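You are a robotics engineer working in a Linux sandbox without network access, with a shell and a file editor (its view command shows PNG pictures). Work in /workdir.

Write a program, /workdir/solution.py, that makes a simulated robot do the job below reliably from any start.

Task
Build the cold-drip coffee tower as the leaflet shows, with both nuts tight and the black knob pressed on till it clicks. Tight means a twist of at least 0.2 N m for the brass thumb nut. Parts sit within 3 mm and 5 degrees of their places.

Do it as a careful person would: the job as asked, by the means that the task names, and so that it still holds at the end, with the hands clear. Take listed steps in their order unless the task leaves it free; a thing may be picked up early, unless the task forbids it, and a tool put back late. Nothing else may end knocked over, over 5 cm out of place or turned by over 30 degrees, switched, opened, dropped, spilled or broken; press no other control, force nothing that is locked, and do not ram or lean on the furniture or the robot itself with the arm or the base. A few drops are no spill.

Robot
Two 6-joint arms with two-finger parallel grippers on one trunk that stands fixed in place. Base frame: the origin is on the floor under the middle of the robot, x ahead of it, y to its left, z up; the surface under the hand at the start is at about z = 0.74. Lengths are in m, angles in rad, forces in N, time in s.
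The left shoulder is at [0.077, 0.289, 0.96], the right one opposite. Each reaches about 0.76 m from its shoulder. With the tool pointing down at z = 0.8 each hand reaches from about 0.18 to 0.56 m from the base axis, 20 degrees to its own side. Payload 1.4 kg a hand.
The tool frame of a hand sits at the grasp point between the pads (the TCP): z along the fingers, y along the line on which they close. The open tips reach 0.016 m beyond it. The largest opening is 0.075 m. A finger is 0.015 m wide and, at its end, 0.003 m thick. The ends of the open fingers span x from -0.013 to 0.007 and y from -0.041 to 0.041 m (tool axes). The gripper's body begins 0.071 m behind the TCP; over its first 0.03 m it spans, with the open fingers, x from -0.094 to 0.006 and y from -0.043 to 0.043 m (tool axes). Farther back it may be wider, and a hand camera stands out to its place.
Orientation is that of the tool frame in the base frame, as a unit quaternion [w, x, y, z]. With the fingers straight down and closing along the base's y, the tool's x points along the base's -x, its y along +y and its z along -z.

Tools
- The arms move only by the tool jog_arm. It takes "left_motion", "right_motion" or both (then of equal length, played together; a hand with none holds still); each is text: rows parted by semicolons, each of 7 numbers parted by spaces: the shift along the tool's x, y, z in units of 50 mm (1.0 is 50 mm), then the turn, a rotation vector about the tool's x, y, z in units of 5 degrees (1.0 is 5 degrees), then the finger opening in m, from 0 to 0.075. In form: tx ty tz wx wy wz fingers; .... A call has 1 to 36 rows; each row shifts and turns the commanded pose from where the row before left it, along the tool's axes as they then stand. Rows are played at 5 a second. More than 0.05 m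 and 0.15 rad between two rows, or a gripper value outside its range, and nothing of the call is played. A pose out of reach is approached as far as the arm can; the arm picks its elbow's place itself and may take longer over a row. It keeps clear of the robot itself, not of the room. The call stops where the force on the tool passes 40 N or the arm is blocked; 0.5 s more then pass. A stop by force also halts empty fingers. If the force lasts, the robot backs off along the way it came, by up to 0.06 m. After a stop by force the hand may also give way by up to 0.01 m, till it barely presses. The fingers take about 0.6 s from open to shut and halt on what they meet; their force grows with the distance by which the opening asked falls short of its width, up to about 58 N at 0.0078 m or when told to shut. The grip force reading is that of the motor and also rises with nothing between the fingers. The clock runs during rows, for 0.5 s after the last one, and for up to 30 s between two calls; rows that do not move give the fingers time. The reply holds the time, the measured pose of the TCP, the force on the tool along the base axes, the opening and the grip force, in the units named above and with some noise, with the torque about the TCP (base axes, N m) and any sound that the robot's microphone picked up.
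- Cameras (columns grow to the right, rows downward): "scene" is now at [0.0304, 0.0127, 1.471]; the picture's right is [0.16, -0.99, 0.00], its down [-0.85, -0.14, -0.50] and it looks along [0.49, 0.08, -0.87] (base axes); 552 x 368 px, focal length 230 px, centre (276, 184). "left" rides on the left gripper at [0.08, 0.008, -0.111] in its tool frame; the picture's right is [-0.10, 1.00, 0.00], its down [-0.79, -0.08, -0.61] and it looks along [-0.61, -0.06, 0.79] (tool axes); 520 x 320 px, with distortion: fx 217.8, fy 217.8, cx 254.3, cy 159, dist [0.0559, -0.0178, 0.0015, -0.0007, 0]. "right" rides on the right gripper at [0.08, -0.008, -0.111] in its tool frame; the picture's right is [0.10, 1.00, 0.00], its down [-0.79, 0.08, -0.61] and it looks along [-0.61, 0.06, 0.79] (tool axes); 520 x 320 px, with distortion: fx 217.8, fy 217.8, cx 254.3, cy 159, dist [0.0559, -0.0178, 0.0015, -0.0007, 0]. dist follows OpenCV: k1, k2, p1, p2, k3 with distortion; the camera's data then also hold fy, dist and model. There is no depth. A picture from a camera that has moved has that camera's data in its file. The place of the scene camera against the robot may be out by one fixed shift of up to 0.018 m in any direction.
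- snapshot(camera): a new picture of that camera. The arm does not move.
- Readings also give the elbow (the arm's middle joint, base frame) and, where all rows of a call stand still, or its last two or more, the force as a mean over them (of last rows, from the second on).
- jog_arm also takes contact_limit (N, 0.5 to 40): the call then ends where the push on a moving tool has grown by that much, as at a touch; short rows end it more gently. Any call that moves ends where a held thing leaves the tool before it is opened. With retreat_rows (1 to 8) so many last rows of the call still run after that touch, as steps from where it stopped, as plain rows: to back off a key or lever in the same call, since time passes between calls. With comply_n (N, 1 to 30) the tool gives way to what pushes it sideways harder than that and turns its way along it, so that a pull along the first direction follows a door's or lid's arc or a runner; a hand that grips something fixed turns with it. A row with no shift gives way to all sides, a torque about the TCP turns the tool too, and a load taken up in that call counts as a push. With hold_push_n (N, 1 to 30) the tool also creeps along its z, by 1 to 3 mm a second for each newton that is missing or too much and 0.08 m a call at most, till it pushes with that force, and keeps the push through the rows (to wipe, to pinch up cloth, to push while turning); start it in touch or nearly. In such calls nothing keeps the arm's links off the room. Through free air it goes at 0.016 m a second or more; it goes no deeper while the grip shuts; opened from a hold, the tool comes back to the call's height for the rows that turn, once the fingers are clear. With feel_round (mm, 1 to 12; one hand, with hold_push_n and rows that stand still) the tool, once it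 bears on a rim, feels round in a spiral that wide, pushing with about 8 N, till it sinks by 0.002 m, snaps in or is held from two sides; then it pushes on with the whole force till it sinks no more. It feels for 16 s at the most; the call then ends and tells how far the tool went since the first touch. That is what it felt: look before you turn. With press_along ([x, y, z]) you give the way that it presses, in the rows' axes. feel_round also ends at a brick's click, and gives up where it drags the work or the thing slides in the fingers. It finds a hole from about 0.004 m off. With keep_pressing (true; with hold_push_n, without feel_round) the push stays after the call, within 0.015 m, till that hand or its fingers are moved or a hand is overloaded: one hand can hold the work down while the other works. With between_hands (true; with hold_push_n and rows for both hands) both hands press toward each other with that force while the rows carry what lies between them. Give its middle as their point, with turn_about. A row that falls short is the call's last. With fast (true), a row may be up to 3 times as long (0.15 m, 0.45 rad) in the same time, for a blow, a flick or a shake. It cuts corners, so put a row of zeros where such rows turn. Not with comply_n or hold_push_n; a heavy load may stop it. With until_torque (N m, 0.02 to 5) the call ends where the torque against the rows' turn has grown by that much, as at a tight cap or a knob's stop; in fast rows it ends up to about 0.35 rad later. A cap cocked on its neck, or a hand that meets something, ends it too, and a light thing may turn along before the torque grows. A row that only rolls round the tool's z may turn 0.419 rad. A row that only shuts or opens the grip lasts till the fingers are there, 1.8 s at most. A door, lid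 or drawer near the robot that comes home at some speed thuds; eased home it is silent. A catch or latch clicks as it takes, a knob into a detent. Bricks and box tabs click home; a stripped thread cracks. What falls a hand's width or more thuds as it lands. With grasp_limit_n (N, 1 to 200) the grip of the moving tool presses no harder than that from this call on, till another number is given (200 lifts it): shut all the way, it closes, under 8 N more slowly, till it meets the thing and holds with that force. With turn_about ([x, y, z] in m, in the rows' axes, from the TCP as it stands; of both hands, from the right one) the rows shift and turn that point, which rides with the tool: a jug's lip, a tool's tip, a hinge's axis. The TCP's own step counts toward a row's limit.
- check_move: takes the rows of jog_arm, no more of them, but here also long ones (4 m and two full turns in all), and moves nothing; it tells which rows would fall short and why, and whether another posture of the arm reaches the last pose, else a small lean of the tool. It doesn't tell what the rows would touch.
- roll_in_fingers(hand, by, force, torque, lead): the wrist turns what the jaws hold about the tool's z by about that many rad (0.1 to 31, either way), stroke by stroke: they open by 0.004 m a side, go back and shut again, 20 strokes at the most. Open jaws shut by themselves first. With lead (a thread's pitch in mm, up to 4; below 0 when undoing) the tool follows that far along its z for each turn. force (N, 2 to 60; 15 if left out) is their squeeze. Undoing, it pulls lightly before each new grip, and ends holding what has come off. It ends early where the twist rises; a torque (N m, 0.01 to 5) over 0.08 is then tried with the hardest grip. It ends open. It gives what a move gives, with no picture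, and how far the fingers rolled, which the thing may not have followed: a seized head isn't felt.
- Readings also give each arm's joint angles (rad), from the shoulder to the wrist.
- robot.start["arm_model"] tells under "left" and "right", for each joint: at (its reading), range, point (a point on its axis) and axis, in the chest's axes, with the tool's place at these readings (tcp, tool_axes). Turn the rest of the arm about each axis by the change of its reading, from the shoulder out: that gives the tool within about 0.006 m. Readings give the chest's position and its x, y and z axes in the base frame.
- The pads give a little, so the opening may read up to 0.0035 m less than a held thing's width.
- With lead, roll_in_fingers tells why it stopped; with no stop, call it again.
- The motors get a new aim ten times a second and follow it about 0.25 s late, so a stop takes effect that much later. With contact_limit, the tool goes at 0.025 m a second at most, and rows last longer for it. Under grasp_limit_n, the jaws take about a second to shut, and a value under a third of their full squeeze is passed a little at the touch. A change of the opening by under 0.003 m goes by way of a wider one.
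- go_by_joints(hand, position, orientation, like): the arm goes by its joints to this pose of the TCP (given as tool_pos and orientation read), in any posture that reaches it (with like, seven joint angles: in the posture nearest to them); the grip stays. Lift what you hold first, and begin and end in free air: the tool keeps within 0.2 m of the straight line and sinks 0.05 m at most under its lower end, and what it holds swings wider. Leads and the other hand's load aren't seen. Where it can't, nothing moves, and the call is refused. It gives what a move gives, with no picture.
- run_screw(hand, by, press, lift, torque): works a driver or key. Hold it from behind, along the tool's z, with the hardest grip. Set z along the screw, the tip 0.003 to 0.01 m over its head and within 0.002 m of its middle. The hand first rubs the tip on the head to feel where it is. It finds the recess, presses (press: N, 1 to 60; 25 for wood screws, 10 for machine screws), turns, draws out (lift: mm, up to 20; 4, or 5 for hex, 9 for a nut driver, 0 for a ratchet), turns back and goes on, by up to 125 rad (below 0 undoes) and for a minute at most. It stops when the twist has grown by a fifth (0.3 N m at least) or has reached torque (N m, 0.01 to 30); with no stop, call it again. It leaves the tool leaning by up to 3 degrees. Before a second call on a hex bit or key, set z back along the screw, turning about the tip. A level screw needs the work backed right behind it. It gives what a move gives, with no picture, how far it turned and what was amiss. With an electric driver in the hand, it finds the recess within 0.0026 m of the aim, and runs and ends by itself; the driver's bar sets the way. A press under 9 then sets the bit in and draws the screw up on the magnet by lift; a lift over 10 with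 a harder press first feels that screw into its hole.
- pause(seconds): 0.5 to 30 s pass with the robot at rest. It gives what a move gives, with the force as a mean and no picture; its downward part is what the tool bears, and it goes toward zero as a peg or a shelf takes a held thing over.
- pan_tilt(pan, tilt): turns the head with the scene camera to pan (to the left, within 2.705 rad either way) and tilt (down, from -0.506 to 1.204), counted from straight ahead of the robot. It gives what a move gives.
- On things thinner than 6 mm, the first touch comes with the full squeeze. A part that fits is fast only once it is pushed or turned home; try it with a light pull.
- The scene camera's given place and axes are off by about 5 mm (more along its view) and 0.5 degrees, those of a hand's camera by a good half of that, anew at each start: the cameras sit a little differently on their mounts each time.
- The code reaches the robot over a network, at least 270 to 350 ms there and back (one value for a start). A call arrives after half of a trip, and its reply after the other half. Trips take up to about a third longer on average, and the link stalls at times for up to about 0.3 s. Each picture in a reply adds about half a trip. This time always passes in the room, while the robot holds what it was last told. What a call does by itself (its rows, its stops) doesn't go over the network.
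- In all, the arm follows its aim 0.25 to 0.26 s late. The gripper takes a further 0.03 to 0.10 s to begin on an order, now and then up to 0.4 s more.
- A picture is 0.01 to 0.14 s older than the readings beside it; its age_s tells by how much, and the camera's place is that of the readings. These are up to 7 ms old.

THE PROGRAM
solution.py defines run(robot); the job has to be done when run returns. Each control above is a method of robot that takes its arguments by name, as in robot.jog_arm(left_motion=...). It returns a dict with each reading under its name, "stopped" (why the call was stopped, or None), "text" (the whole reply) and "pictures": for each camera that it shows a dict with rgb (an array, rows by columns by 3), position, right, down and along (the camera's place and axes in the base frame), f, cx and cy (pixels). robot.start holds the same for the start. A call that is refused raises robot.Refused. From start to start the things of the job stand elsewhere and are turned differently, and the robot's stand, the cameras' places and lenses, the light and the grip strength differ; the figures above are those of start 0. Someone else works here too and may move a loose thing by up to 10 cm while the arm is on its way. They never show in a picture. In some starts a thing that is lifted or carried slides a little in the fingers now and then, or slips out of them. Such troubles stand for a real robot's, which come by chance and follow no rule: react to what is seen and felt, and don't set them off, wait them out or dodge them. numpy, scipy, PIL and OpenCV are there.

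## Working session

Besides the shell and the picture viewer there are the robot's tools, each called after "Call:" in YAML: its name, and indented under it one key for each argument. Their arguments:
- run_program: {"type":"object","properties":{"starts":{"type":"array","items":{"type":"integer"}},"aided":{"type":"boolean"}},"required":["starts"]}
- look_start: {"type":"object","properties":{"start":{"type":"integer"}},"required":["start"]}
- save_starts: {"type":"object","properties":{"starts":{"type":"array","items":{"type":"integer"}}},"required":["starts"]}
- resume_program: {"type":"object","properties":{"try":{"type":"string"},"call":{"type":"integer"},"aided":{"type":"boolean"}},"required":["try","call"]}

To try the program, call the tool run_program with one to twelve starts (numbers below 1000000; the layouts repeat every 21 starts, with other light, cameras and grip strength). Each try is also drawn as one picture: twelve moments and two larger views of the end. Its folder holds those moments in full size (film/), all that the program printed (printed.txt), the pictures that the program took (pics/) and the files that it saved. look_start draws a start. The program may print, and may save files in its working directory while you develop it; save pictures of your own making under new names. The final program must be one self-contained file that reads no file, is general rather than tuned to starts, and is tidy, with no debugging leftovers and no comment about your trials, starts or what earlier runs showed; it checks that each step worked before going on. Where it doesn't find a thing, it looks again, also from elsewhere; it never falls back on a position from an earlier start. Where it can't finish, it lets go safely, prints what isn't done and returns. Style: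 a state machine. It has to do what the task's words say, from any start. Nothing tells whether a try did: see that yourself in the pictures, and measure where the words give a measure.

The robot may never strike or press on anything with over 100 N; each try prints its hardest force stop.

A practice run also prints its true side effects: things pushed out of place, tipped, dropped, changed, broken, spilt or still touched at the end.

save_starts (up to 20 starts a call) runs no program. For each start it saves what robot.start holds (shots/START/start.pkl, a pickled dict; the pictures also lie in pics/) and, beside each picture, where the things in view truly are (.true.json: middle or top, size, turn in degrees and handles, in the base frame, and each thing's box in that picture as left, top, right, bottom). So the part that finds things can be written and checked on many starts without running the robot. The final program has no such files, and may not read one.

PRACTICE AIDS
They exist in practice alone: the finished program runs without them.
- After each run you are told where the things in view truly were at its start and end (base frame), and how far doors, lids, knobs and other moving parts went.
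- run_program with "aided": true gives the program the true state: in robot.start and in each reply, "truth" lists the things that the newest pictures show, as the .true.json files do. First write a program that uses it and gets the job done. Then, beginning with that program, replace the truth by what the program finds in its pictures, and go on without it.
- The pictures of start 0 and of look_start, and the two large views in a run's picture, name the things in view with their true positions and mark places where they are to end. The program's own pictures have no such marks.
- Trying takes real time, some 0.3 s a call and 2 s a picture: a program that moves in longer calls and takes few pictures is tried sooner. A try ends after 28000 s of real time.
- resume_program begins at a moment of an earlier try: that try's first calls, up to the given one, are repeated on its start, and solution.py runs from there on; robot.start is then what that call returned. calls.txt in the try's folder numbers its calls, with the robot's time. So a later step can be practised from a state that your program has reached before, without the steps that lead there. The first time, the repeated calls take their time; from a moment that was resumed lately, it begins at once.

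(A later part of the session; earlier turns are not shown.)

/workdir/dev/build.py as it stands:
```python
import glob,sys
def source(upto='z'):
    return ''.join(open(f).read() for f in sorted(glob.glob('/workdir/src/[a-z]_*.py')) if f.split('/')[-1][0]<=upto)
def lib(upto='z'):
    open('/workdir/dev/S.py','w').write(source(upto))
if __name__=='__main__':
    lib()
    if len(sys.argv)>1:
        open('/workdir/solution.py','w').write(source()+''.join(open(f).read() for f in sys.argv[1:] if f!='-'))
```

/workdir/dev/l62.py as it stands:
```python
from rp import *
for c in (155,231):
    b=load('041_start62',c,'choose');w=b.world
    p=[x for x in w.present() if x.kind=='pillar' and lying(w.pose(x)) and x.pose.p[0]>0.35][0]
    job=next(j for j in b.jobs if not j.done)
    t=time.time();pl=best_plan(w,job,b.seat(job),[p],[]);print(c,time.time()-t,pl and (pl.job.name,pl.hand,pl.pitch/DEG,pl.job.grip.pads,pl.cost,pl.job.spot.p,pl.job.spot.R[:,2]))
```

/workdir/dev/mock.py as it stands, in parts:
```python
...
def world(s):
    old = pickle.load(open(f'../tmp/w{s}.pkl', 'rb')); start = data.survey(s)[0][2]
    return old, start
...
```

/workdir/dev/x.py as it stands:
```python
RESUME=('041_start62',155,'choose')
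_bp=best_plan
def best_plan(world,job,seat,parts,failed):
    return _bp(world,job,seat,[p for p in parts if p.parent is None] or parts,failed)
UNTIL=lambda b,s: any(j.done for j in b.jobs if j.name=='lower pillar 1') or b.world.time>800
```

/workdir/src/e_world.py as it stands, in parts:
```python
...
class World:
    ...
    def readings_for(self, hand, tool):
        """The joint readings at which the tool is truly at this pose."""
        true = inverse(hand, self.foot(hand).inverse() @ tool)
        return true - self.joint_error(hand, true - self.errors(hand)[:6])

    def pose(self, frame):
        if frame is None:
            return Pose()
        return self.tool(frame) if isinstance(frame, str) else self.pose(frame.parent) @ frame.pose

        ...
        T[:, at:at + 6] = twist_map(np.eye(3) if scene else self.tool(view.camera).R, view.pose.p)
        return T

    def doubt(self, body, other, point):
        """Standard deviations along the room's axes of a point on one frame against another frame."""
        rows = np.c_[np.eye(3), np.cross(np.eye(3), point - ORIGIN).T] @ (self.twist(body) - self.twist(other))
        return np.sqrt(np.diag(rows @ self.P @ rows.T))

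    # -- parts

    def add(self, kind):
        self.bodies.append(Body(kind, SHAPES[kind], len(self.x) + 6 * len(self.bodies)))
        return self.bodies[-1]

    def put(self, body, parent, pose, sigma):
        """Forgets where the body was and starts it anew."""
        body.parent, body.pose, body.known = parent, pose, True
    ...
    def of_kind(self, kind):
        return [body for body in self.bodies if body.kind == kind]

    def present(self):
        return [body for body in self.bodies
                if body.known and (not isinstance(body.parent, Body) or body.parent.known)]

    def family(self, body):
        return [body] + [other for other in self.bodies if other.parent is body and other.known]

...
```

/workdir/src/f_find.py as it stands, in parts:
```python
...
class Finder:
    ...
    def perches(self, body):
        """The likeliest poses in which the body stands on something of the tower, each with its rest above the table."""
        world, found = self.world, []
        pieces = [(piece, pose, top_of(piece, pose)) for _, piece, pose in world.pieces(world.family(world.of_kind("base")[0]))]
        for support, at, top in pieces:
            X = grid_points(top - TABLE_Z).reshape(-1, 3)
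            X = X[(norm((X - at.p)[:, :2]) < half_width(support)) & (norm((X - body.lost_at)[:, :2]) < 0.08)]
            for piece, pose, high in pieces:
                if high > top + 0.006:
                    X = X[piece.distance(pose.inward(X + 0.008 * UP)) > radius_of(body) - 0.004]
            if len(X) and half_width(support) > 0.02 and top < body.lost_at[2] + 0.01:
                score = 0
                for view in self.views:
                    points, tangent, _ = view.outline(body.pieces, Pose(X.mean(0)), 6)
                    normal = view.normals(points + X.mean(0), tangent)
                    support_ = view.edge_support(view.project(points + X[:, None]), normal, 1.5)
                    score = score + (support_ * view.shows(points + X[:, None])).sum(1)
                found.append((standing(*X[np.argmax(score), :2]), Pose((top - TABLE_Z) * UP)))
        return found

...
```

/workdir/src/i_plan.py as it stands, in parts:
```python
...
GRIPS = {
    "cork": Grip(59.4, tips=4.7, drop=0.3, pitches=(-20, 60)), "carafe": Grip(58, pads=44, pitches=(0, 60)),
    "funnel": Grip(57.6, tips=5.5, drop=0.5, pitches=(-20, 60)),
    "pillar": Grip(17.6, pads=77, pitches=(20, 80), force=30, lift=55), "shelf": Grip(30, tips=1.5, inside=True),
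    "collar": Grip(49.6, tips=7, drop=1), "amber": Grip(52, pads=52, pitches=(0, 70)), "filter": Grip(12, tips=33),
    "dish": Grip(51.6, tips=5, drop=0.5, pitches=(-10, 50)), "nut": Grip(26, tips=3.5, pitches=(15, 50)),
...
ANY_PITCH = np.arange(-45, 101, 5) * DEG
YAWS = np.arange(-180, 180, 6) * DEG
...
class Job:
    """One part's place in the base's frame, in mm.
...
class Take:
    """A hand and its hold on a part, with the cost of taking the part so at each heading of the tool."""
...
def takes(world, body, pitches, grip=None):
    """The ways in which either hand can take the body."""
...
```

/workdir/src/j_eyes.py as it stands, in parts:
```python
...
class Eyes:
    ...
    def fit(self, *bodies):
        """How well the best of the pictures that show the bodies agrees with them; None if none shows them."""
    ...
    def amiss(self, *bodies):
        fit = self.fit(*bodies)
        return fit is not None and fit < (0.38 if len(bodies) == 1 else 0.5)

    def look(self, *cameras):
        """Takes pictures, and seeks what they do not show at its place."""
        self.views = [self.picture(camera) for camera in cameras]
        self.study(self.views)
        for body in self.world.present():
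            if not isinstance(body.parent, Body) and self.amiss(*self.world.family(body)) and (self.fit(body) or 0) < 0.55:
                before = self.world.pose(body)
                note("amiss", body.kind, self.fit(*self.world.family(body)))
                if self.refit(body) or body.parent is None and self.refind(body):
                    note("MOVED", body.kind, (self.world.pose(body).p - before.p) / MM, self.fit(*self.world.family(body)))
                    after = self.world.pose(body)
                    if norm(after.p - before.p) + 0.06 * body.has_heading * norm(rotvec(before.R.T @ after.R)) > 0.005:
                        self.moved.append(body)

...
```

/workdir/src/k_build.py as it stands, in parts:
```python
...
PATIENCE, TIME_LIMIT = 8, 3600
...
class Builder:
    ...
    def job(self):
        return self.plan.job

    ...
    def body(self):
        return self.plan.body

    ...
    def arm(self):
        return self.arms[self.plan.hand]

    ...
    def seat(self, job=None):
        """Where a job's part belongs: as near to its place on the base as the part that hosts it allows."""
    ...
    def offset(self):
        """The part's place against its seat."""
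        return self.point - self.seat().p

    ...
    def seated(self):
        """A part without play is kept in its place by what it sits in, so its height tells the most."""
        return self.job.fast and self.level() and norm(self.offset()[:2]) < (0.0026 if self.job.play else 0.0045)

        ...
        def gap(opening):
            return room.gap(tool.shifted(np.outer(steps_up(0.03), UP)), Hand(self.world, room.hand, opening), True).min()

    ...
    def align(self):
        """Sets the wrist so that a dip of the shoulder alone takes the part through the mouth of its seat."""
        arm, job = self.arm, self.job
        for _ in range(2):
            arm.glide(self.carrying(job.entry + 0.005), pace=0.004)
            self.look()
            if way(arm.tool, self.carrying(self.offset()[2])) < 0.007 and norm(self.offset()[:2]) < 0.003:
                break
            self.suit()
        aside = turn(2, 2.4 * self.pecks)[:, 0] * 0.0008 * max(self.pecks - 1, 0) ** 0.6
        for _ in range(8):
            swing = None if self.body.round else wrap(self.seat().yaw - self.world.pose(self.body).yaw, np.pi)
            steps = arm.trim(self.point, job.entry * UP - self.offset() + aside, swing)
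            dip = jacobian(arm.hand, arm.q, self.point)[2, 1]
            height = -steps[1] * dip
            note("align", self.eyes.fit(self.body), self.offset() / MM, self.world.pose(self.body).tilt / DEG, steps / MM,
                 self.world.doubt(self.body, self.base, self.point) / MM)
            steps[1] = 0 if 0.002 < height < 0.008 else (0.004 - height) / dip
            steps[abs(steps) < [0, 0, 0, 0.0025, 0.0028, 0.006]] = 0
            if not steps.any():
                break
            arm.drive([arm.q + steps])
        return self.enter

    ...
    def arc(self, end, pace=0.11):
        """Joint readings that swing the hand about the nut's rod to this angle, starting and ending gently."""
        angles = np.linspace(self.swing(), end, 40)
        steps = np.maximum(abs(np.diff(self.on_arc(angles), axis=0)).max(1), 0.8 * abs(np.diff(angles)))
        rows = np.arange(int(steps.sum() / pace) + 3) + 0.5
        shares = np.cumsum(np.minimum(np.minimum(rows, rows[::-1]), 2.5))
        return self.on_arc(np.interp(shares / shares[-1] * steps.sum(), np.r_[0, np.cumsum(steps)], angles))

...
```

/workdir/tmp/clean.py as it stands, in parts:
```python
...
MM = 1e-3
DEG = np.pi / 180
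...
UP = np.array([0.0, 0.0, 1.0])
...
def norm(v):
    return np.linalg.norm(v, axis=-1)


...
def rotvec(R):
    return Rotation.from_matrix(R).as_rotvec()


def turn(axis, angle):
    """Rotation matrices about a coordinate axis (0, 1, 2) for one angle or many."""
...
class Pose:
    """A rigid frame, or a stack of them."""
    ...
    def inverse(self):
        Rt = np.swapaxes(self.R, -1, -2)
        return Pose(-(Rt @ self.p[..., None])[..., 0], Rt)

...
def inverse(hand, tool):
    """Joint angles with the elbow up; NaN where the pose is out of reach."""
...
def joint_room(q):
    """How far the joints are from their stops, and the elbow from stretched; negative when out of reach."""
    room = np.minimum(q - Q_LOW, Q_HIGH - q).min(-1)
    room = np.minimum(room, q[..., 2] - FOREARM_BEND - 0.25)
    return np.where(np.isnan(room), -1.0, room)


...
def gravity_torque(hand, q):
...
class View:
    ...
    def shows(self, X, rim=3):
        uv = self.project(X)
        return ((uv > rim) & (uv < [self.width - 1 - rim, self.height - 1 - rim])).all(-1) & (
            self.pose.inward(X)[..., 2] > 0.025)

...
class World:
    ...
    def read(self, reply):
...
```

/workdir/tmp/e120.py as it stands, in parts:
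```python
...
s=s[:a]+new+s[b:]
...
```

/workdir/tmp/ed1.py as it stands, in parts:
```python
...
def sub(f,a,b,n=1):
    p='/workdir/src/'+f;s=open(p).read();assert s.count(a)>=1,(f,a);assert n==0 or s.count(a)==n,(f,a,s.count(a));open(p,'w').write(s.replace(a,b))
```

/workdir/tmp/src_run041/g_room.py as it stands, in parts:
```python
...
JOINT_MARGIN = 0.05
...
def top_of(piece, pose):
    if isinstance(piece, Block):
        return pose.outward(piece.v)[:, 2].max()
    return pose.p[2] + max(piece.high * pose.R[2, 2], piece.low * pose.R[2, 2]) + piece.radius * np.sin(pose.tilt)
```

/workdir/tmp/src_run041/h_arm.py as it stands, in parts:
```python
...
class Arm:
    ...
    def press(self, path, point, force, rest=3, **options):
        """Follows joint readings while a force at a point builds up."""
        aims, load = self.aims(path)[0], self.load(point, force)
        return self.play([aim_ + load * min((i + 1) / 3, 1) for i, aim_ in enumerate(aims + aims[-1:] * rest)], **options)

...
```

Call:
resume_program:
  try: "041_start62"
  call: 155

```text
start 62: the program ran to its end; ended at 473 s after 51 calls; force stops 0; side effects: none; picture: runs/043_start62/film.png
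truly, at the start (base frame, m): tower base middle [0.387, 0.094, 0.857], turned -91.0 degrees; cork mat middle [0.221, 0.126, 0.745], turned 49.0 degrees; glass carafe middle [0.31, -0.057, 0.769], turned -103.0 degrees; white funnel lid middle [0.218, -0.049, 0.747], turned -38.0 degrees; wooden pillar middle [0.48, -0.075, 0.793], turned -80.0 degrees; wooden pillar middle [0.488, -0.122, 0.793], turned -80.0 degrees; wooden pillar middle [0.527, -0.067, 0.793], turned -80.0 degrees; wooden pillar middle [0.535, -0.114, 0.793], turned -80.0 degrees; tower shelf middle [0.541, 0.072, 0.745], turned -89.0 degrees; black collar middle [0.223, 0.219, 0.748], turned 13.0 degrees; tower shelf middle [0.529, 0.255, 0.745], turned -79.0 degrees; black collar middle [0.254, 0.389, 0.748], turned -74.0 degrees; amber grounds cylinder middle [0.32, 0.22, 0.773], turned -89.0 degrees; ceramic filter disc middle [0.412, 0.222, 0.761], turned -99.0 degrees; steel drip dish middle [0.284, 0.307, 0.747], turned -71.0 degrees; blue water flask middle [0.391, 0.323, 0.779], turned 144.0 degrees
truly, at the end (base frame, m): tower base middle [0.387, 0.094, 0.857], turned -91.0 degrees; glass carafe middle [0.387, 0.094, 0.797], turned -51.0 degrees; white funnel lid middle [0.388, 0.094, 0.826], turned -11.0 degrees; wooden pillar middle [0.386, 0.035, 0.803], turned -158.0 degrees; wooden pillar middle [0.486, -0.124, 0.793], turned -79.0 degrees; wooden pillar middle [0.524, -0.068, 0.793], turned -79.0 degrees; wooden pillar middle [0.533, -0.114, 0.793], turned -79.0 degrees; tower shelf middle [0.541, 0.072, 0.745], turned -89.0 degrees; black collar middle [0.223, 0.219, 0.748], turned 13.0 degrees; tower shelf middle [0.529, 0.255, 0.745], turned -79.0 degrees; black collar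 middle [0.254, 0.389, 0.748], turned -74.0 degrees; amber grounds cylinder middle [0.32, 0.22, 0.773], turned -89.0 degrees; steel drip dish middle [0.284, 0.307, 0.747], turned -71.0 degrees; blue water flask middle [0.391, 0.323, 0.779], turned 144.0 degrees; brass valve needle middle [0.517, -0.155, 0.808], turned -79.0 degrees; wooden flask lid middle [0.265, -0.158, 0.746], turned -75.0 degrees
lower pillar 1: seated at 472 s, 0.7 mm and 1.7 degrees from its place
```

```bash
cd /workdir; cut -c1-170 runs/043_start62/log.txt | head -30; cat tmp/mock.txt | tail -12
```

```text
155 0 PLAN pillar turned left 110 0.88 12.85 -53 -53 0
163 381 amiss nut 0.07
163 381 find nut None None
163 381 approach 0.66
164 385 grasp miss [-0.   0.2 -0.9]
165 386 width 16.10 26.4
172 401 amiss nut 0.14
172 401 find nut 0.42 [ 441.2 -185.8  740. ] 0.00
172 401 MOVED nut [ 41.4 -69.5  -0.2] 0.82
172 401 PLAN lower pillar 1 left 65 0.25 1.49 -89 0 0
177 410 amiss rack 0.38
177 410 MOVED rack [-2.1 -0.9 -0. ] 0.70
179 414 approach 0.75
180 418 grasp miss [-0.3  0.1 -1.9]
181 419 grasp miss [ 0.6 -0.1 -0.3]
182 421 width 16.30 25.9
183 425 suit 1.41 0.50 0.22
187 437 carry 0.87 [  0.1   0.7 230.7] [65.9 -0.1 42.5] 0.49
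187 437 suit 1.36 1 0.23
190 441 align 0.87 [ -0.5   0.1 221.4] 0.10 [ 0.  14.6  0.  -1.   1.5  0. ] [0.2 0.5 0.3]
191 444 enter [-0.7  0.  -2.1] [-1.   0.2  0.8]
192 446 press [ -0.6   0.4 -11.7] [ 1.5 -2.2  0.9]
193 448 stage [-0.1 -0.4  0.7] 191.00 [0.  0.8 1.1]
194 450 stage [ 0.1  0.4 -0.3] 166.00 [-0.8  0.5  0.1]
195 452 stage [-1.1 -1.  -0.5] 141.00 [ 0.  -0.1  0.5]
196 454 stage [-0.  -0.   1.9] 116.00 [ 0.6 -0.2  2. ]
197 456 stage [-0.2 -0.7  0.8] 91.00 [0.6 0.6 0.9]
198 458 stage [-0.2 -0.7  1.3] 66.00 [ 0.1 -0.9  1. ]
199 461 stage [-1.  -1.   0.7] 41.00 [0.7 0.3 1.8]
200 463 stage [ 0.  -0.   0.6] 16.00 [-0.4 -1.   1.1]
nut 1: tightened with 0.40 N m
nut 1: seated at 1196 s, 0.0 mm and 0.0 degrees from its place
nut 2: tightened with 0.40 N m
nut 2: seated at 1483 s, 0.1 mm and 0.0 degrees from its place
upper collar: seated at 1543 s, 0.2 mm and 0.1 degrees from its place
water flask: seated at 1605 s, 0.2 mm and 0.1 degrees from its place
needle: seated at 1673 s, 0.3 mm and 0.1 degrees from its place
wooden lid: seated at 1737 s, 0.7 mm and 0.1 degrees from its place
knob: clicked
knob: seated at 1804 s, 0.6 mm and 0.1 degrees from its place
The tower is built, both nuts are tight and the knob is pressed home.
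== 4 cpu 100 sim 1819 {'funnel lid carry l': np.float64(-0.5)}
```

```bash
cd /workdir/dev; cat clean.py; python3 clean.py ../tmp/clean.py; cat > lint.py <<'E'
import ast,re,sys,collections
src=open('/workdir/tmp/clean.py').read();tree=ast.parse(src)
for f in ast.walk(tree):
    if isinstance(f,ast.FunctionDef):
        st={n.id for n in ast.walk(f) if isinstance(n,ast.Name) and isinstance(n.ctx,ast.Store)}|{a.arg for a in f.args.args}
        ld={n.id for n in ast.walk(f) if isinstance(n,ast.Name) and isinstance(n.ctx,ast.Load)}
        un=st-ld-{'_','self'}
        if un: print('unused in',f.name,f.lineno,un)
words=collections.Counter(re.findall(r'[A-Za-z_]\w*',src))
for n in ast.walk(tree):
    if isinstance(n,(ast.FunctionDef,ast.ClassDef)) and words[n.name]<2 and not n.name.startswith('__'): print('never used',n.name)
for n in tree.body:
    if isinstance(n,ast.Assign):
        for m in ast.walk(n):
            if isinstance(m,ast.Name) and isinstance(m.ctx,ast.Store) and words[m.id]<2: print('const unused',m.id)
    if isinstance(n,(ast.Import,ast.ImportFrom)):
        for a in n.names:
            if words[(a.asname or a.name)]<2: print('import unused',a.name)
attrs=collections.Counter(n.attr for n in ast.walk(tree) if isinstance(n,ast.Attribute) and isinstance(n.ctx,ast.Load))
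print('attrs never read',{n.attr for n in ast.walk(tree) if isinstance(n,ast.Attribute) and isinstance(n.ctx,ast.Store)}-set(attrs))
print('long',[(i+1,len(l)) for i,l in enumerate(src.split('\n')) if len(l)>125]);print(len(src.split('\n')))
E
python3 lint.py; sed -n 1,40p ../tmp/clean.py; grep -n "#" ../tmp/clean.py | grep -v "\-\-" | cut -c1-170
```

```text
"""writes the final solution.py: the sources without the note() calls"""
import ast, sys, build
src = build.source(); tree = ast.parse(src); drop = set()
for node in ast.walk(tree):
    if isinstance(node, ast.Expr) and isinstance(node.value, ast.Call) and getattr(node.value.func, 'id', '') == 'note':
        drop |= set(range(node.lineno, node.end_lineno + 1))
    if isinstance(node, ast.FunctionDef) and node.name == 'note':
        drop |= set(range(node.lineno, node.end_lineno + 3))
out = ''.join(l for i, l in enumerate(src.splitlines(True), 1) if i not in drop)
assert 'note' not in out, [l for l in out.split('\n') if 'note' in l]
compile(out, 'solution.py', 'exec')
open(sys.argv[1] if len(sys.argv) > 1 else '/workdir/solution.py', 'w').write(out)
print(len(out.split('\n')), 'lines; longest', max(map(len, out.split('\n'))))
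2930 lines; longest 131
unused in edges 367 {'eye'}
unused in edges 382 {'step', 'eye'}
never used doubt
attrs never read set()
long [(1225, 128), (2001, 128), (2354, 129), (2420, 126), (2424, 127), (2439, 129), (2456, 126), (2503, 131), (2767, 129), (2777, 128), (2846, 129), (2890, 126)]
2930
"""Builds the cold-drip coffee tower.

One Kalman filter holds the arms' calibration and the pose of every part; it is fed by fitting the parts'
outlines to the pictures. A planner picks hand and grasp for each part, and a state machine takes the parts
through grasp, carry, seat and check in the leaflet's order. Lengths are in m, except in the shape tables (mm).
"""
import os
from itertools import product

os.environ.setdefault("OPENBLAS_NUM_THREADS", "1")

import cv2
import numpy as np
from scipy.sparse.csgraph import dijkstra
from scipy.spatial import ConvexHull
from scipy.spatial.transform import Rotation

cv2.setNumThreads(1)

MM = 1e-3
DEG = np.pi / 180
TABLE_Z = 0.74
UP = np.array([0.0, 0.0, 1.0])
SIDE = {"left": 1, "right": -1}
OTHER = {"left": "right", "right": "left"}


class Trouble(Exception):
    """A step did not work as meant."""


class Blocked(Trouble):
    """An arm met something in its way."""


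class Slipped(Trouble):
    """What the fingers held has left them."""


# ---------------------------------------------------------------- frames
214:# A piece tells its outline from a viewpoint (edges), what it covers (hides) and how far points are from it.
636:    [0.035] * 6,                                # zero of each joint
637:    [0.005] * 6,                                # sag for each N m of load
638:    [0.006] * 6,                                # scale of each joint
639:    [0.002, 0.001, 0.001, 0.001, 0.002, 0.002],  # play
640:    [LOCAL_ERROR] * 6,                          # what is left, alike in nearby postures
641:    [0.004] * 3, [0.008, 0.008, 0.001],         # the arm's foot
642:    [0.0025] * 3, [0.004] * 3])                 # the camera's mount
645:ROBOT_SPREAD = np.r_[ARM_SPREAD, ARM_SPREAD, [0.012] * 3, [0.008] * 3]  # both arms and the scene camera
1021:# Mean and spread of brightness, red against green and blue against green, all relative to the table's green.
1031:# Where each part shows which colour, in the order in which the parts are sought.
1053:# A part that has fallen over: its colour, and points (r, z) of its profile, of which two in a row touch the table.grep: warning: stray \ before -
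```

```bash
cd /workdir; awk 'length>122 && !/note\(/ {print FILENAME": "$0}' src/*.py
```

```text
src/c_parts.py:     "nut": [Turned([(4, 0, -1), (8.2, 0, 1), (8.2, 3.3, -1), (12.8, 3.3, 1), (12.9, 12.3, 1), (3.9, 12.5, 1), (4, 0, -1)])],
src/f_find.py:         pieces = [(piece, pose, top_of(piece, pose)) for _, piece, pose in world.pieces(world.family(world.of_kind("base")[0]))]
src/g_room.py:         self.joint_margin = np.clip(joint_room(self.world.readings_for(self.hand, ends)).min() - 0.02, -0.05, JOINT_MARGIN)
src/g_room.py:                 guess += 0.15 * length ** 2 * np.isinf(known[i, j]) + min(known[i, j] - guess[i, j], 0.3) * (alike + alike.T)
src/h_arm.py:         return np.array([1, 0.33, 0.42, 1, 1, 1]) + np.array([0, 0.12, 0.115, 0, 0, 0]) * abs(gravity_torque(self.hand, q))
src/i_plan.py:             Job("needle", "needle", 0, 205, 25, "water flask", clear=82.5), Job("wooden lid", "lid", 0, 282, 28, "needle"),
src/i_plan.py:     merit = np.minimum(room, 0.05) - 0.05 * norm(X - world.pose(body).p) - 0.3 * np.maximum(abs(reach - distance) - 0.06, 0)
src/i_plan.py:             plan.cost += min((10 * take.pitch + take.costs[0] for take in takes(world, body, ANY_PITCH[20::2])), default=np.inf)
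src/i_plan.py:     near = [other for other in world.present() if other.parent is None and other.kind in GRIPS and 0 < apart(other) < 0.17]
src/i_plan.py:     distance, pitch, yaw = (a.ravel() for a in np.meshgrid((0.25, 0.3, 0.36, 0.44), np.arange(10, 71, 15) * DEG, YAWS[::2]))
src/j_eyes.py:             if not isinstance(body.parent, Body) and self.amiss(*self.world.family(body)) and (self.fit(body) or 0) < 0.55:
src/k_build.py:             take = Take(self.body, plan.hand, plan.pitch, Pose(seat.p, turn(2, plan.leave_yaw)).inverse() @ tool, None, None)
src/k_build.py:             options += [(cost + ((tool @ self.body.pose).tilt / DEG) ** 2, plan.righting, yaw) for cost, yaw in zip(costs, yaws)]
src/k_build.py:         """Rests a part lightly on what it has caught on at this height, circles and wiggles it, and lets it sink a little."""
src/k_build.py:             wiggle = Pose(middle + 0.003 * share * turn(2, row * np.pi / 4)[:, 0], turn(2, 0.025 * share * np.sin(1.25 * row)))
src/k_build.py:         return next((opening for opening in np.arange(grip.opening, grip.release, -0.002) if gap(opening) > least), grip.release)
src/k_build.py:         pose = Pose(self.seat().p + unit(astray) * min(norm(astray), 0.003) + height * UP, turn(2, self.world.pose(body).yaw))
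src/k_build.py:         if len(parts) < sum(other.kind == job.kind and not other.done for other in self.jobs) and (not parts or self.setbacks < 2):
src/k_build.py:             free = arm.press(self.arc(-sweep, pace=0.08 if near else 0.11), self.point, -push * UP, rest=1, opening=0, **options)
src/k_build.py:         """Turns the hand a little about the rod against a load; tells the wrist's twist and what load the joints' lag shows."""
src/k_build.py:             return self.put_down if self.blocked or self.failed.count(self.plan) > 1 or self.setbacks >= PATIENCE else self.carry
src/k_build.py:         if job.spot or self.eyes.amiss(self.body) or self.seated() and (not job.visits or norm(self.offset()[:2]) < 0.0014):
src/k_build.py:         self.plan = min(options, key=lambda option: option.cost + 10 * sum(norm(option.job.spot.p - p) < 0.02 for p in tried))
```

```bash
cd /workdir; cat > tmp/e44.py <<'E'
from ed1 import sub
import re
sub('k_build.py',''', self.world.pose(self.body).tilt / DEG, steps / MM,
                 self.world.doubt(self.body, self.base, self.point) / MM)''',''', self.world.pose(self.body).tilt / DEG, steps / MM)''')
p='/workdir/src/e_world.py';s=open(p).read();a=s.index('    def doubt(');b=s.index('    # -- parts');open(p,'w').write(s[:a]+s[b:])
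def br(f,a,b,n):
    """breaks the line between a and b, indenting by n"""
    sub(f,a+' '+b,a+'\n'+' '*n+b)
br('c_parts.py','(12.9, 12.3, 1), (3.9, 12.5, 1),','(4, 0, -1)])]',20)
sub('f_find.py','''        world, found = self.world, []
        pieces = [(piece, pose, top_of(piece, pose)) for _, piece, pose in world.pieces(world.family(world.of_kind("base")[0]))]''','''        world, found = self.world, []
        tower = world.family(world.of_kind("base")[0])
        pieces = [(piece, pose, top_of(piece, pose)) for _, piece, pose in world.pieces(tower)]''')
sub('g_room.py','''        self.joint_margin = np.clip(joint_room(self.world.readings_for(self.hand, ends)).min() - 0.02, -0.05, JOINT_MARGIN)''','''        leeway = joint_room(self.world.readings_for(self.hand, ends)).min()
        self.joint_margin = np.clip(leeway - 0.02, -0.05, JOINT_MARGIN)''')
sub('g_room.py','''                guess += 0.15 * length ** 2 * np.isinf(known[i, j]) + min(known[i, j] - guess[i, j], 0.3) * (alike + alike.T)''','''                excess = min(known[i, j] - guess[i, j], 0.3)
                guess += 0.15 * length ** 2 * np.isinf(known[i, j]) + excess * (alike + alike.T)''')
sub('h_arm.py','''        return np.array([1, 0.33, 0.42, 1, 1, 1]) + np.array([0, 0.12, 0.115, 0, 0, 0]) * abs(gravity_torque(self.hand, q))''','''        weight = abs(gravity_torque(self.hand, q))
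        return np.array([1, 0.33, 0.42, 1, 1, 1]) + np.array([0, 0.12, 0.115, 0, 0, 0]) * weight''')
sub('i_plan.py','''clear=82.5), Job("wooden lid", "lid", 0, 282, 28, "needle"),
            Job("knob"''','''clear=82.5),
            Job("wooden lid", "lid", 0, 282, 28, "needle"), Job("knob"''')
sub('i_plan.py','''world.pose(body).p) - 0.3 * np.maximum(abs(reach - distance) - 0.06, 0)''','''world.pose(body).p)
    merit -= 0.3 * np.maximum(abs(reach - distance) - 0.06, 0)''')
sub('i_plan.py','''            plan.cost += min((10 * take.pitch + take.costs[0] for take in takes(world, body, ANY_PITCH[20::2])), default=np.inf)''','''            onward = takes(world, body, ANY_PITCH[20::2])
            plan.cost += min((10 * take.pitch + take.costs[0] for take in onward), default=np.inf)''')
br('i_plan.py','near = [other for other in world.present()','if other.parent is None and other.kind in GRIPS',12)
sub('i_plan.py','''    distance, pitch, yaw = (a.ravel() for a in np.meshgrid((0.25, 0.3, 0.36, 0.44), np.arange(10, 71, 15) * DEG, YAWS[::2]))''','''    choices = np.meshgrid((0.25, 0.3, 0.36, 0.44), np.arange(10, 71, 15) * DEG, YAWS[::2])
    distance, pitch, yaw = (a.ravel() for a in choices)''')
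sub('j_eyes.py','''            if not isinstance(body.parent, Body) and self.amiss(*self.world.family(body)) and (self.fit(body) or 0) < 0.55:
''','''            if isinstance(body.parent, Body) or (self.fit(body) or 0) >= 0.55:
                continue
            if self.amiss(*self.world.family(body)):
''')
sub('j_eyes.py','''                    if norm(after.p - before.p) + 0.06 * body.has_heading * norm(rotvec(before.R.T @ after.R)) > 0.005:''','''                    turned = body.has_heading * norm(rotvec(before.R.T @ after.R))
                    if norm(after.p - before.p) + 0.06 * turned > 0.005:''')
sub('k_build.py','''            take = Take(self.body, plan.hand, plan.pitch, Pose(seat.p, turn(2, plan.leave_yaw)).inverse() @ tool, None, None)
''','''            hold = Pose(seat.p, turn(2, plan.leave_yaw)).inverse() @ tool
            take = Take(self.body, plan.hand, plan.pitch, hold, None, None)
''')
sub('k_build.py','''            options += [(cost + ((tool @ self.body.pose).tilt / DEG) ** 2, plan.righting, yaw) for cost, yaw in zip(costs, yaws)]''','''            tilt = (tool @ self.body.pose).tilt / DEG
            options += [(cost + tilt ** 2, plan.righting, yaw) for cost, yaw in zip(costs, yaws)]''')
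sub('k_build.py','"""Rests a part lightly on what it has caught on at this height, circles and wiggles it, and lets it sink a little."""','"""Rests a part on what it has caught on at this height, circles and wiggles it, and lets it sink a little."""')
br('k_build.py','turn(2, row * np.pi / 4)[:, 0],','turn(2, 0.025 * share',26)
sub('k_build.py','''        return next((opening for opening in np.arange(grip.opening, grip.release, -0.002) if gap(opening) > least), grip.release)''','''        openings = np.arange(grip.opening, grip.release, -0.002)
        return next((opening for opening in openings if gap(opening) > least), grip.release)''')
br('k_build.py','min(norm(astray), 0.003) + height * UP,','turn(2, self.world.pose(body).yaw))',20)
sub('k_build.py','''        if len(parts) < sum(other.kind == job.kind and not other.done for other in self.jobs) and (not''','''        needed = sum(other.kind == job.kind and not other.done for other in self.jobs)
        if len(parts) < needed and (not''')
sub('k_build.py','''        try:
            free = arm.press(self.arc(-sweep, pace=0.08 if near else 0.11), self.point,''','''        path = self.arc(-sweep, pace=0.08 if near else 0.11)
        try:
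            free = arm.press(path, self.point,''')
sub('k_build.py','"""Turns the hand a little about the rod against a load; tells the wrist\'s twist and what load the joints\' lag shows."""','"""Turns the hand a little about the rod against a load; tells the twist and the load that its lag shows."""')
sub('k_build.py','''            return self.put_down if self.blocked or self.failed.count(self.plan) > 1 or self.setbacks >= PATIENCE else self.carry''','''            hopeless = self.blocked or self.failed.count(self.plan) > 1 or self.setbacks >= PATIENCE
            return self.put_down if hopeless else self.carry''')
sub('k_build.py','''        if job.spot or self.eyes.amiss(self.body) or self.seated() and (not job.visits or norm(self.offset()[:2]) < 0.0014):''','''        centred = not job.visits or norm(self.offset()[:2]) < 0.0014
        if job.spot or self.eyes.amiss(self.body) or self.seated() and centred:''')
sub('k_build.py','''        self.plan = min(options, key=lambda option: option.cost + 10 * sum(norm(option.job.spot.p - p) < 0.02 for p in tried))''','''        for option in options:
            option.cost += 10 * sum(norm(option.job.spot.p - spot) < 0.02 for spot in tried)
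        self.plan = min(options, key=lambda option: option.cost)''')
E
cp -r src tmp/src_run043; cd tmp; python3 e44.py; cd ../dev; python3 build.py; python3 clean.py ../tmp/clean.py; python3 lint.py; (OMP_NUM_THREADS=1 python3 mock.py 4 > ../tmp/mock.txt 2>&1 &) ; OMP_NUM_THREADS=1 python3 l62.py; OMP_NUM_THREADS=1 python3 r58.py a | cut -c1-80| head -4; sleep 45; tail -30 ../tmp/mock.txt
```

```text
2948 lines; longest 122
unused in edges 367 {'eye'}
unused in edges 382 {'step', 'eye'}
attrs never read set()
long []
2948
155 4.17695426940918 ('pillar turned', 'left', np.float64(110.0), np.float64(15.0), np.float64(12.847577214660495), array([0.27, 0.09, 0.75]), array([ 0., -1.,  0.]))
231 4.690178155899048 ('pillar turned', 'left', np.float64(110.0), np.float64(15.0), np.float64(12.991594359869868), array([0.27, 0.09, 0.75]), array([ 0., -1., -0.]))
== 041_start58
    DISTRUST 0.2626987765681227 0.7261360247947849
20 left 0.7261360247947849 [445.17 156.76] base:0.59 rack:0.54 shelf:0.82 amber:
21 scene 0.7817112855275448 [445.28 156.91] leaflet:0.91 rack:0.80 amber:0.86 co
```

```bash
cd /workdir/dev; for i in $(seq 60); do grep -q "^==" ../tmp/mock.txt && break; sleep 1; done; tail -5 ../tmp/mock.txt; grep -c Setback ../tmp/mock.txt; : > x.py; python3 build.py harness.py x.py; cp -r ../src ../tmp/src_run044
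```

```text
wooden lid: seated at 1737 s, 0.7 mm and 0.1 degrees from its place
knob: clicked
knob: seated at 1804 s, 0.6 mm and 0.1 degrees from its place
The tower is built, both nuts are tight and the knob is pressed home.
== 4 cpu 90 sim 1819 {'funnel lid carry l': np.float64(-0.5)}
0
```

Call:
run_program:
  starts: [59,61,64,65]

```text
start 59: the program ran to its end; ended at 2244 s after 900 calls; force stops 0; side effects: none; picture: runs/044_start59/film.png
truly, at the start (base frame, m): tower base middle [0.445, 0.205, 0.857], turned -94.0 degrees; cork mat middle [0.331, 0.21, 0.745], turned -15.0 degrees; glass carafe middle [0.37, 0.046, 0.769], turned -81.0 degrees; white funnel lid middle [0.29, 0.068, 0.747], turned -90.0 degrees; wooden pillar middle [0.516, 0.046, 0.793], turned -88.0 degrees; wooden pillar middle [0.518, -0.002, 0.793], turned -88.0 degrees; wooden pillar middle [0.564, 0.048, 0.793], turned -88.0 degrees; wooden pillar middle [0.566, 0.0, 0.793], turned -88.0 degrees; tower shelf middle [0.557, 0.16, 0.745], turned -91.0 degrees; black collar middle [0.292, 0.291, 0.748], turned -94.0 degrees; tower shelf middle [0.551, 0.34, 0.745], turned -86.0 degrees; black collar middle [0.297, 0.366, 0.748], turned 71.0 degrees; amber grounds cylinder middle [0.385, 0.334, 0.773], turned -90.0 degrees; ceramic filter disc middle [0.486, 0.465, 0.761], turned -24.0 degrees; steel drip dish middle [0.291, 0.459, 0.747], turned 116.0 degrees; blue water flask middle [0.39, 0.426, 0.779], turned -121.0 degrees
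truly, at the end (base frame, m): tower base middle [0.444, 0.204, 0.857], turned -95.0 degrees; cork mat middle [0.444, 0.205, 0.763], turned 6.0 degrees; glass carafe middle [0.444, 0.206, 0.797], turned -50.0 degrees; white funnel lid middle [0.445, 0.205, 0.826], turned -29.0 degrees; wooden pillar middle [0.44, 0.145, 0.803], turned -74.0 degrees; wooden pillar middle [0.449, 0.264, 0.803], turned -73.0 degrees; wooden pillar middle [0.44, 0.145, 0.903], turned -87.0 degrees; wooden pillar middle [0.449, 0.264, 0.903], turned -27.0 degrees; tower shelf middle [0.445, 0.204, 0.953], turned -95.0 degrees; black collar middle [0.445, 0.204, 0.858], turned -48.0 degrees; tower shelf middle [0.445, 0.204, 0.853], turned -95.0 degrees; black collar middle [0.446, 0.204, 0.958], turned 5.0 degrees; amber grounds cylinder middle [0.444, 0.204, 0.883], turned -107.0 degrees; ceramic filter disc middle [0.444, 0.204, 0.891], turned -40.0 degrees; steel drip dish middle [0.445, 0.204, 0.917], turned 40.0 degrees; blue water flask middle [0.446, 0.204, 0.989], turned -143.0 degrees
cork mat: seated at 95 s, 0.6 mm and 0.5 degrees from its place
carafe: seated at 177 s, 0.8 mm and 0.5 degrees from its place
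funnel lid: seated at 248 s, 0.6 mm and 2.0 degrees from its place
lower pillar 1: seated at 346 s, 0.7 mm and 0.3 degrees from its place
lower pillar 2: seated at 435 s, 0.5 mm and 0.7 degrees from its place
lower shelf: seated at 525 s, 0.4 mm and 0.3 degrees from its place
lower collar: seated at 601 s, 1.6 mm and 4.2 degrees from its place
amber cylinder: seated at 674 s, 0.3 mm and 0.6 degrees from its place
filter disc: seated at 741 s, 0.7 mm and 0.6 degrees from its place
Setback in state carry: the left hand has lost its hold
drip dish: seated at 878 s, 0.9 mm and 0.1 degrees from its place
upper pillar 1: seated at 962 s, 0.3 mm and 0.1 degrees from its place
upper pillar 2: seated at 1044 s, 0.2 mm and 0.3 degrees from its place
upper shelf: seated at 1118 s, 0.7 mm and 0.4 degrees from its place
nut 1: tightened with 0.33 N m
nut 1: seated at 1493 s, 0.8 mm and 0.1 degrees from its place
nut 2: tightened with 0.36 N m
nut 2: seated at 1883 s, 0.6 mm and 0.4 degrees from its place
upper collar: seated at 1951 s, 1.6 mm and 3.7 degrees from its place
water flask: seated at 2016 s, 0.7 mm and 0.2 degrees from its place
needle: seated at 2103 s, 5.3 mm and 1.3 degrees from its place
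wooden lid: seated at 2163 s, 2.4 mm and 1.2 degrees from its place
knob: clicked
knob: seated at 2231 s, 2.3 mm and 1.0 degrees from its place
The tower is built, both nuts are tight and the knob is pressed home.

start 61: the program ran to its end; ended at 2411 s after 1000 calls; force stops 0; side effects: none; picture: runs/044_start61/film.png
truly, at the start (base frame, m): tower base middle [0.485, 0.14, 0.857], turned -90.0 degrees; cork mat middle [0.314, 0.113, 0.745], turned 74.0 degrees; glass carafe middle [0.458, -0.034, 0.769], turned -91.0 degrees; white funnel lid middle [0.382, -0.021, 0.747], turned -93.0 degrees; wooden pillar middle [0.597, -0.018, 0.793], turned -95.0 degrees; wooden pillar middle [0.592, -0.066, 0.793], turned -95.0 degrees; wooden pillar middle [0.645, -0.023, 0.793], turned -95.0 degrees; wooden pillar middle [0.64, -0.071, 0.793], turned -95.0 degrees; tower shelf middle [0.626, 0.105, 0.745], turned -68.0 degrees; black collar middle [0.378, 0.207, 0.748], turned 52.0 degrees; tower shelf middle [0.645, 0.304, 0.745], turned -88.0 degrees; black collar middle [0.301, 0.34, 0.748], turned -98.0 degrees; amber grounds cylinder middle [0.385, 0.318, 0.773], turned -113.0 degrees; ceramic filter disc middle [0.543, 0.323, 0.761], turned -94.0 degrees; steel drip dish middle [0.306, 0.422, 0.747], turned -20.0 degrees; blue water flask middle [0.413, 0.418, 0.779], turned -31.0 degrees
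truly, at the end (base frame, m): tower base middle [0.483, 0.139, 0.857], turned -90.0 degrees; cork mat middle [0.483, 0.139, 0.763], turned 121.0 degrees; glass carafe middle [0.482, 0.139, 0.797], turned -54.0 degrees; white funnel lid middle [0.482, 0.138, 0.826], turned -47.0 degrees; wooden pillar middle [0.482, 0.079, 0.803], turned -90.0 degrees; wooden pillar middle [0.483, 0.199, 0.803], turned -70.0 degrees; wooden pillar middle [0.482, 0.079, 0.903], turned -83.0 degrees; wooden pillar middle [0.484, 0.199, 0.903], turned -67.0 degrees; tower shelf middle [0.483, 0.14, 0.953], turned -91.0 degrees; black collar middle [0.482, 0.139, 0.858], turned 70.0 degrees; tower shelf middle [0.483, 0.139, 0.853], turned -91.0 degrees; black collar middle [0.483, 0.139, 0.958], turned -158.0 degrees; amber grounds cylinder middle [0.482, 0.138, 0.883], turned 167.0 degrees; steel drip dish middle [0.482, 0.138, 0.917], turned -86.0 degrees; blue water flask middle [0.482, 0.139, 0.989], turned -110.0 degrees; wooden flask lid middle [0.482, 0.139, 1.029], turned -20.0 degrees
cork mat: seated at 96 s, 0.8 mm and 1.4 degrees from its place
carafe: seated at 182 s, 2.2 mm and 0.2 degrees from its place
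carafe: seated at 226 s, 0.9 mm and 0.5 degrees from its place
funnel lid: seated at 310 s, 1.0 mm and 1.0 degrees from its place
lower pillar 1: seated at 402 s, 1.0 mm and 0.4 degrees from its place
lower pillar 2: seated at 491 s, 1.2 mm and 0.3 degrees from its place
Setback in state grasp: the fingers did not close on the shelf
lower shelf: seated at 612 s, 1.3 mm and 2.5 degrees from its place
lower collar: seated at 679 s, 0.4 mm and 0.5 degrees from its place
amber cylinder: seated at 783 s, 2.1 mm and 0.3 degrees from its place
amber cylinder: seated at 823 s, 0.6 mm and 0.3 degrees from its place
filter disc: seated at 902 s, 1.9 mm and 1.0 degrees from its place
drip dish: seated at 973 s, 0.6 mm and 0.4 degrees from its place
upper pillar 1: seated at 1065 s, 0.7 mm and 0.2 degrees from its place
upper pillar 2: seated at 1142 s, 0.5 mm and 0.3 degrees from its place
upper shelf: seated at 1249 s, 0.9 mm and 0.2 degrees from its place
nut 1: tightened with 0.33 N m
nut 1: seated at 1631 s, 1.3 mm and 0.4 degrees from its place
nut 2: tightened with 0.32 N m
nut 2: seated at 2036 s, 1.0 mm and 0.5 degrees from its place
upper collar: seated at 2098 s, 1.4 mm and 1.4 degrees from its place
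water flask: seated at 2182 s, 0.2 mm and 1.1 degrees from its place
needle: seated at 2255 s, 1.4 mm and 0.6 degrees from its place
wooden lid: seated at 2328 s, 1.7 mm and 1.0 degrees from its place
knob: clicked
knob: seated at 2398 s, 0.6 mm and 0.3 degrees from its place
The tower is built, both nuts are tight and the knob is pressed home.

start 64: the program ran to its end; ended at 2225 s after 875 calls; force stops 0; side effects: none; picture: runs/044_start64/film.png
truly, at the start (base frame, m): tower base middle [0.366, 0.067, 0.857], turned -101.0 degrees; cork mat middle [0.235, 0.088, 0.745], turned -81.0 degrees; glass carafe middle [0.354, -0.156, 0.769], turned -77.0 degrees; white funnel lid middle [0.238, -0.046, 0.747], turned -79.0 degrees; wooden pillar middle [0.489, -0.069, 0.793], turned -81.0 degrees; wooden pillar middle [0.496, -0.117, 0.793], turned -81.0 degrees; wooden pillar middle [0.536, -0.062, 0.793], turned -81.0 degrees; wooden pillar middle [0.544, -0.109, 0.793], turned -81.0 degrees; tower shelf middle [0.483, 0.073, 0.745], turned -94.0 degrees; black collar middle [0.25, 0.182, 0.748], turned 81.0 degrees; tower shelf middle [0.502, 0.266, 0.745], turned -73.0 degrees; black collar middle [0.215, 0.28, 0.748], turned 39.0 degrees; amber grounds cylinder middle [0.373, 0.257, 0.773], turned -168.0 degrees; ceramic filter disc middle [0.294, 0.251, 0.761], turned 180.0 degrees; steel drip dish middle [0.223, 0.376, 0.747], turned -90.0 degrees; blue water flask middle [0.394, 0.372, 0.779], turned -97.0 degrees
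truly, at the end (base frame, m): tower base middle [0.365, 0.067, 0.857], turned -102.0 degrees; cork mat middle [0.365, 0.068, 0.763], turned 52.0 degrees; glass carafe middle [0.364, 0.067, 0.797], turned -137.0 degrees; white funnel lid middle [0.365, 0.068, 0.826], turned 107.0 degrees; wooden pillar middle [0.377, 0.126, 0.803], turned 10.0 degrees; wooden pillar middle [0.352, 0.009, 0.903], turned -79.0 degrees; wooden pillar middle [0.352, 0.009, 0.803], turned -16.0 degrees; wooden pillar middle [0.377, 0.126, 0.903], turned -35.0 degrees; tower shelf middle [0.366, 0.068, 0.953], turned -102.0 degrees; black collar middle [0.365, 0.068, 0.858], turned -21.0 degrees; tower shelf middle [0.365, 0.068, 0.853], turned -102.0 degrees; black collar middle [0.365, 0.068, 0.958], turned 78.0 degrees; amber grounds cylinder middle [0.364, 0.068, 0.883], turned 102.0 degrees; ceramic filter disc middle [0.365, 0.067, 0.891], turned -138.0 degrees; steel drip dish middle [0.364, 0.068, 0.917], turned 2.0 degrees; blue water flask middle [0.364, 0.068, 0.989], turned 173.0 degrees
cork mat: seated at 110 s, 1.3 mm and 0.6 degrees from its place
carafe: seated at 196 s, 0.6 mm and 1.6 degrees from its place
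funnel lid: seated at 272 s, 0.8 mm and 0.6 degrees from its place
lower pillar 1: seated at 370 s, 2.0 mm and 0.4 degrees from its place
lower pillar 2: seated at 478 s, 2.0 mm and 0.5 degrees from its place
lower shelf: seated at 574 s, 0.7 mm and 0.8 degrees from its place
lower collar: seated at 642 s, 1.2 mm and 1.5 degrees from its place
amber cylinder: seated at 722 s, 0.8 mm and 0.4 degrees from its place
filter disc: seated at 794 s, 0.5 mm and 0.1 degrees from its place
drip dish: seated at 861 s, 0.5 mm and 0.2 degrees from its place
upper pillar 1: seated at 937 s, 0.4 mm and 0.4 degrees from its place
upper pillar 2: seated at 1022 s, 0.4 mm and 0.1 degrees from its place
upper shelf: seated at 1110 s, 0.6 mm and 0.2 degrees from its place
nut 1: tightened with 0.33 N m
nut 1: seated at 1507 s, 0.4 mm and 0.1 degrees from its place
nut 2: tightened with 0.32 N m
nut 2: seated at 1876 s, 0.9 mm and 0.2 degrees from its place
upper collar: seated at 1938 s, 1.2 mm and 0.3 degrees from its place
water flask: seated at 2005 s, 0.6 mm and 0.5 degrees from its place
needle: seated at 2075 s, 1.4 mm and 0.9 degrees from its place
wooden lid: seated at 2144 s, 1.9 mm and 0.8 degrees from its place
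knob: clicked
knob: seated at 2213 s, 1.6 mm and 0.6 degrees from its place
The tower is built, both nuts are tight and the knob is pressed home.

start 65: the program ran to its end; ended at 2486 s after 1029 calls; force stops 0; side effects: none; picture: runs/044_start65/film.png
truly, at the start (base frame, m): tower base middle [0.382, 0.078, 0.857], turned -95.0 degrees; cork mat middle [0.272, 0.096, 0.745], turned -72.0 degrees; glass carafe middle [0.384, -0.104, 0.769], turned -91.0 degrees; white funnel lid middle [0.269, -0.02, 0.747], turned -88.0 degrees; wooden pillar middle [0.478, -0.097, 0.793], turned -71.0 degrees; wooden pillar middle [0.494, -0.143, 0.793], turned -71.0 degrees; wooden pillar middle [0.523, -0.082, 0.793], turned -71.0 degrees; wooden pillar middle [0.539, -0.127, 0.793], turned -71.0 degrees; tower shelf middle [0.528, 0.055, 0.745], turned -78.0 degrees; black collar middle [0.216, 0.179, 0.748], turned -96.0 degrees; tower shelf middle [0.508, 0.244, 0.745], turned -70.0 degrees; black collar middle [0.215, 0.248, 0.748], turned -93.0 degrees; amber grounds cylinder middle [0.348, 0.275, 0.773], turned 58.0 degrees; ceramic filter disc middle [0.466, 0.387, 0.761], turned -107.0 degrees; steel drip dish middle [0.217, 0.336, 0.747], turned 90.0 degrees; blue water flask middle [0.291, 0.384, 0.779], turned -92.0 degrees
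truly, at the end (base frame, m): tower base middle [0.382, 0.078, 0.857], turned -95.0 degrees; cork mat middle [0.382, 0.077, 0.763], turned -18.0 degrees; glass carafe middle [0.382, 0.078, 0.797], turned -38.0 degrees; white funnel lid middle [0.382, 0.078, 0.826], turned -37.0 degrees; wooden pillar middle [0.388, 0.138, 0.803], turned -73.0 degrees; wooden pillar middle [0.376, 0.019, 0.903], turned -52.0 degrees; wooden pillar middle [0.377, 0.018, 0.803], turned -6.0 degrees; wooden pillar middle [0.388, 0.138, 0.903], turned -11.0 degrees; tower shelf middle [0.383, 0.077, 0.953], turned -95.0 degrees; black collar middle [0.382, 0.079, 0.858], turned -65.0 degrees; tower shelf middle [0.382, 0.079, 0.853], turned -95.0 degrees; black collar middle [0.383, 0.077, 0.958], turned 177.0 degrees; amber grounds cylinder middle [0.382, 0.078, 0.883], turned -23.0 degrees; ceramic filter disc middle [0.381, 0.077, 0.891], turned -120.0 degrees; steel drip dish middle [0.383, 0.077, 0.917], turned 130.0 degrees; blue water flask middle [0.383, 0.078, 0.989], turned 165.0 degrees
Setback in state release: the left hand has lost its hold
cork mat: seated at 101 s, 0.2 mm and 1.1 degrees from its place
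Setback in state check: the carafe does not sit right
Setback in state release: the carafe has come up with the fingers
carafe: seated at 357 s, 0.7 mm and 0.8 degrees from its place
funnel lid: seated at 443 s, 0.5 mm and 0.5 degrees from its place
lower pillar 1: seated at 527 s, 0.5 mm and 1.3 degrees from its place
lower pillar 2: seated at 612 s, 1.3 mm and 0.1 degrees from its place
lower shelf: seated at 701 s, 1.0 mm and 1.5 degrees from its place
lower collar: seated at 766 s, 1.7 mm and 4.4 degrees from its place
amber cylinder: seated at 839 s, 0.5 mm and 0.6 degrees from its place
filter disc: seated at 909 s, 1.5 mm and 1.2 degrees from its place
drip dish: seated at 1053 s, 0.9 mm and 0.3 degrees from its place
upper pillar 1: seated at 1130 s, 0.9 mm and 0.1 degrees from its place
upper pillar 2: seated at 1209 s, 0.3 mm and 0.2 degrees from its place
upper shelf: seated at 1278 s, 1.4 mm and 0.2 degrees from its place
nut 1: tightened with 0.34 N m
nut 1: seated at 1646 s, 0.6 mm and 0.9 degrees from its place
nut 2: tightened with 0.33 N m
nut 2: seated at 2085 s, 0.9 mm and 0.4 degrees from its place
upper collar: seated at 2206 s, 0.6 mm and 0.5 degrees from its place
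water flask: seated at 2277 s, 0.9 mm and 0.4 degrees from its place
needle: seated at 2342 s, 1.4 mm and 0.6 degrees from its place
wooden lid: seated at 2411 s, 1.4 mm and 0.9 degrees from its place
knob: clicked
knob: seated at 2474 s, 1.4 mm and 0.7 degrees from its place
The tower is built, both nuts are tight and the knob is pressed home.
```

```bash
cd /workdir; grep -h "SETBACK\|DISTRUST\|END\|REPLY" runs/044_start*/log.txt | cut -c1-150; for s in 59 61 64 65; do grep FINAL runs/044_start$s/log.txt | sed 's/array//g' | cut -c1-330; done; ls runs/044_start59/film | tail -4; diff -rq src tmp/src_run044 && echo same
```

```text
338 776 SETBACK carry the left hand has lost its hold 
366 831 DISTRUST 0.38 0.38
890 2225 REPLY ['heard: snap']
900 2242 END real 1984 cpu 156
192 425 DISTRUST 0.52 0.69
242 534 SETBACK grasp the fingers did not close on the shelf 
990 2392 REPLY ['heard: snap']
1000 2409 END real 2104 cpu 157
167 399 DISTRUST 0.46 0.54
428 990 DISTRUST 0.50 0.58
729 1897 DISTRUST 0.51 0.56
865 2207 REPLY ['heard: snap']
875 2223 END real 1982 cpu 170
11 20 DISTRUST 0.53 0.68
43 95 SETBACK release the left hand has lost its hold 
90 192 SETBACK check the carafe does not sit right 
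114 230 SETBACK release the carafe has come up with the fingers 
257 553 DISTRUST 0.52 0.60
435 968 DISTRUST 0.50 0.55
438 971 DISTRUST 0.52 0.58
1019 2468 REPLY ['heard: snap']
1029 2484 END real 2133 cpu 234
900 2242 FINAL ('carafe', ([1.3, 1. ])) ('funnel lid', ([ 1.1, -1.3])) ('amber cylinder', ([-0.2,  0.6])) ('filter disc', ([-0.8,  0.4])) ('drip dish', ([-0.2, -3. ])) ('water flask', ([-0.6, -0.9])) ('needle', ([-0.2, -1.8])) ('wooden lid', ([-0.3, -1.6])) ('knob', ([-0.4, -2.4]))
1000 2409 FINAL ('carafe', ([-0.8,  1.2])) ('funnel lid', ([-2.2,  0.7])) ('amber cylinder', ([-0.9,  0.8])) ('filter disc', ([-0.5, -1.7])) ('drip dish', ([-0.3,  0.1])) ('water flask', ([-0.2,  1.1])) ('needle', ([0.3, 2. ])) ('wooden lid', ([-0.1,  1.2])) ('knob', ([-0.1,  0.4]))
875 2223 FINAL ('carafe', ([0.3, 0.8])) ('funnel lid', ([ 1.3, -0.5])) ('amber cylinder', ([0.7, 1.2])) ('filter disc', ([-0.1, -0.9])) ('drip dish', ([1.1, 0. ])) ('water flask', ([0.6, 1.2])) ('needle', ([1. , 1.1])) ('wooden lid', ([0.5, 1.1])) ('knob', ([1.1, 1.1]))
1029 2484 FINAL ('carafe', ([0.5, 0.6])) ('funnel lid', ([ 1.8, -1. ])) ('amber cylinder', ([-0.1, -0.3])) ('filter disc', ([-1.8, -0.4])) ('drip dish', ([-1.3, -1.1])) ('water flask', ([-0.3, -0.9])) ('needle', ([-0.1, -0.2])) ('wooden lid', ([-0. , -0.7])) ('knob', ([-0.4, -1.3]))
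08_1685s.png
09_1901s.png
10_2122s.png
11_2244s.png
same
```

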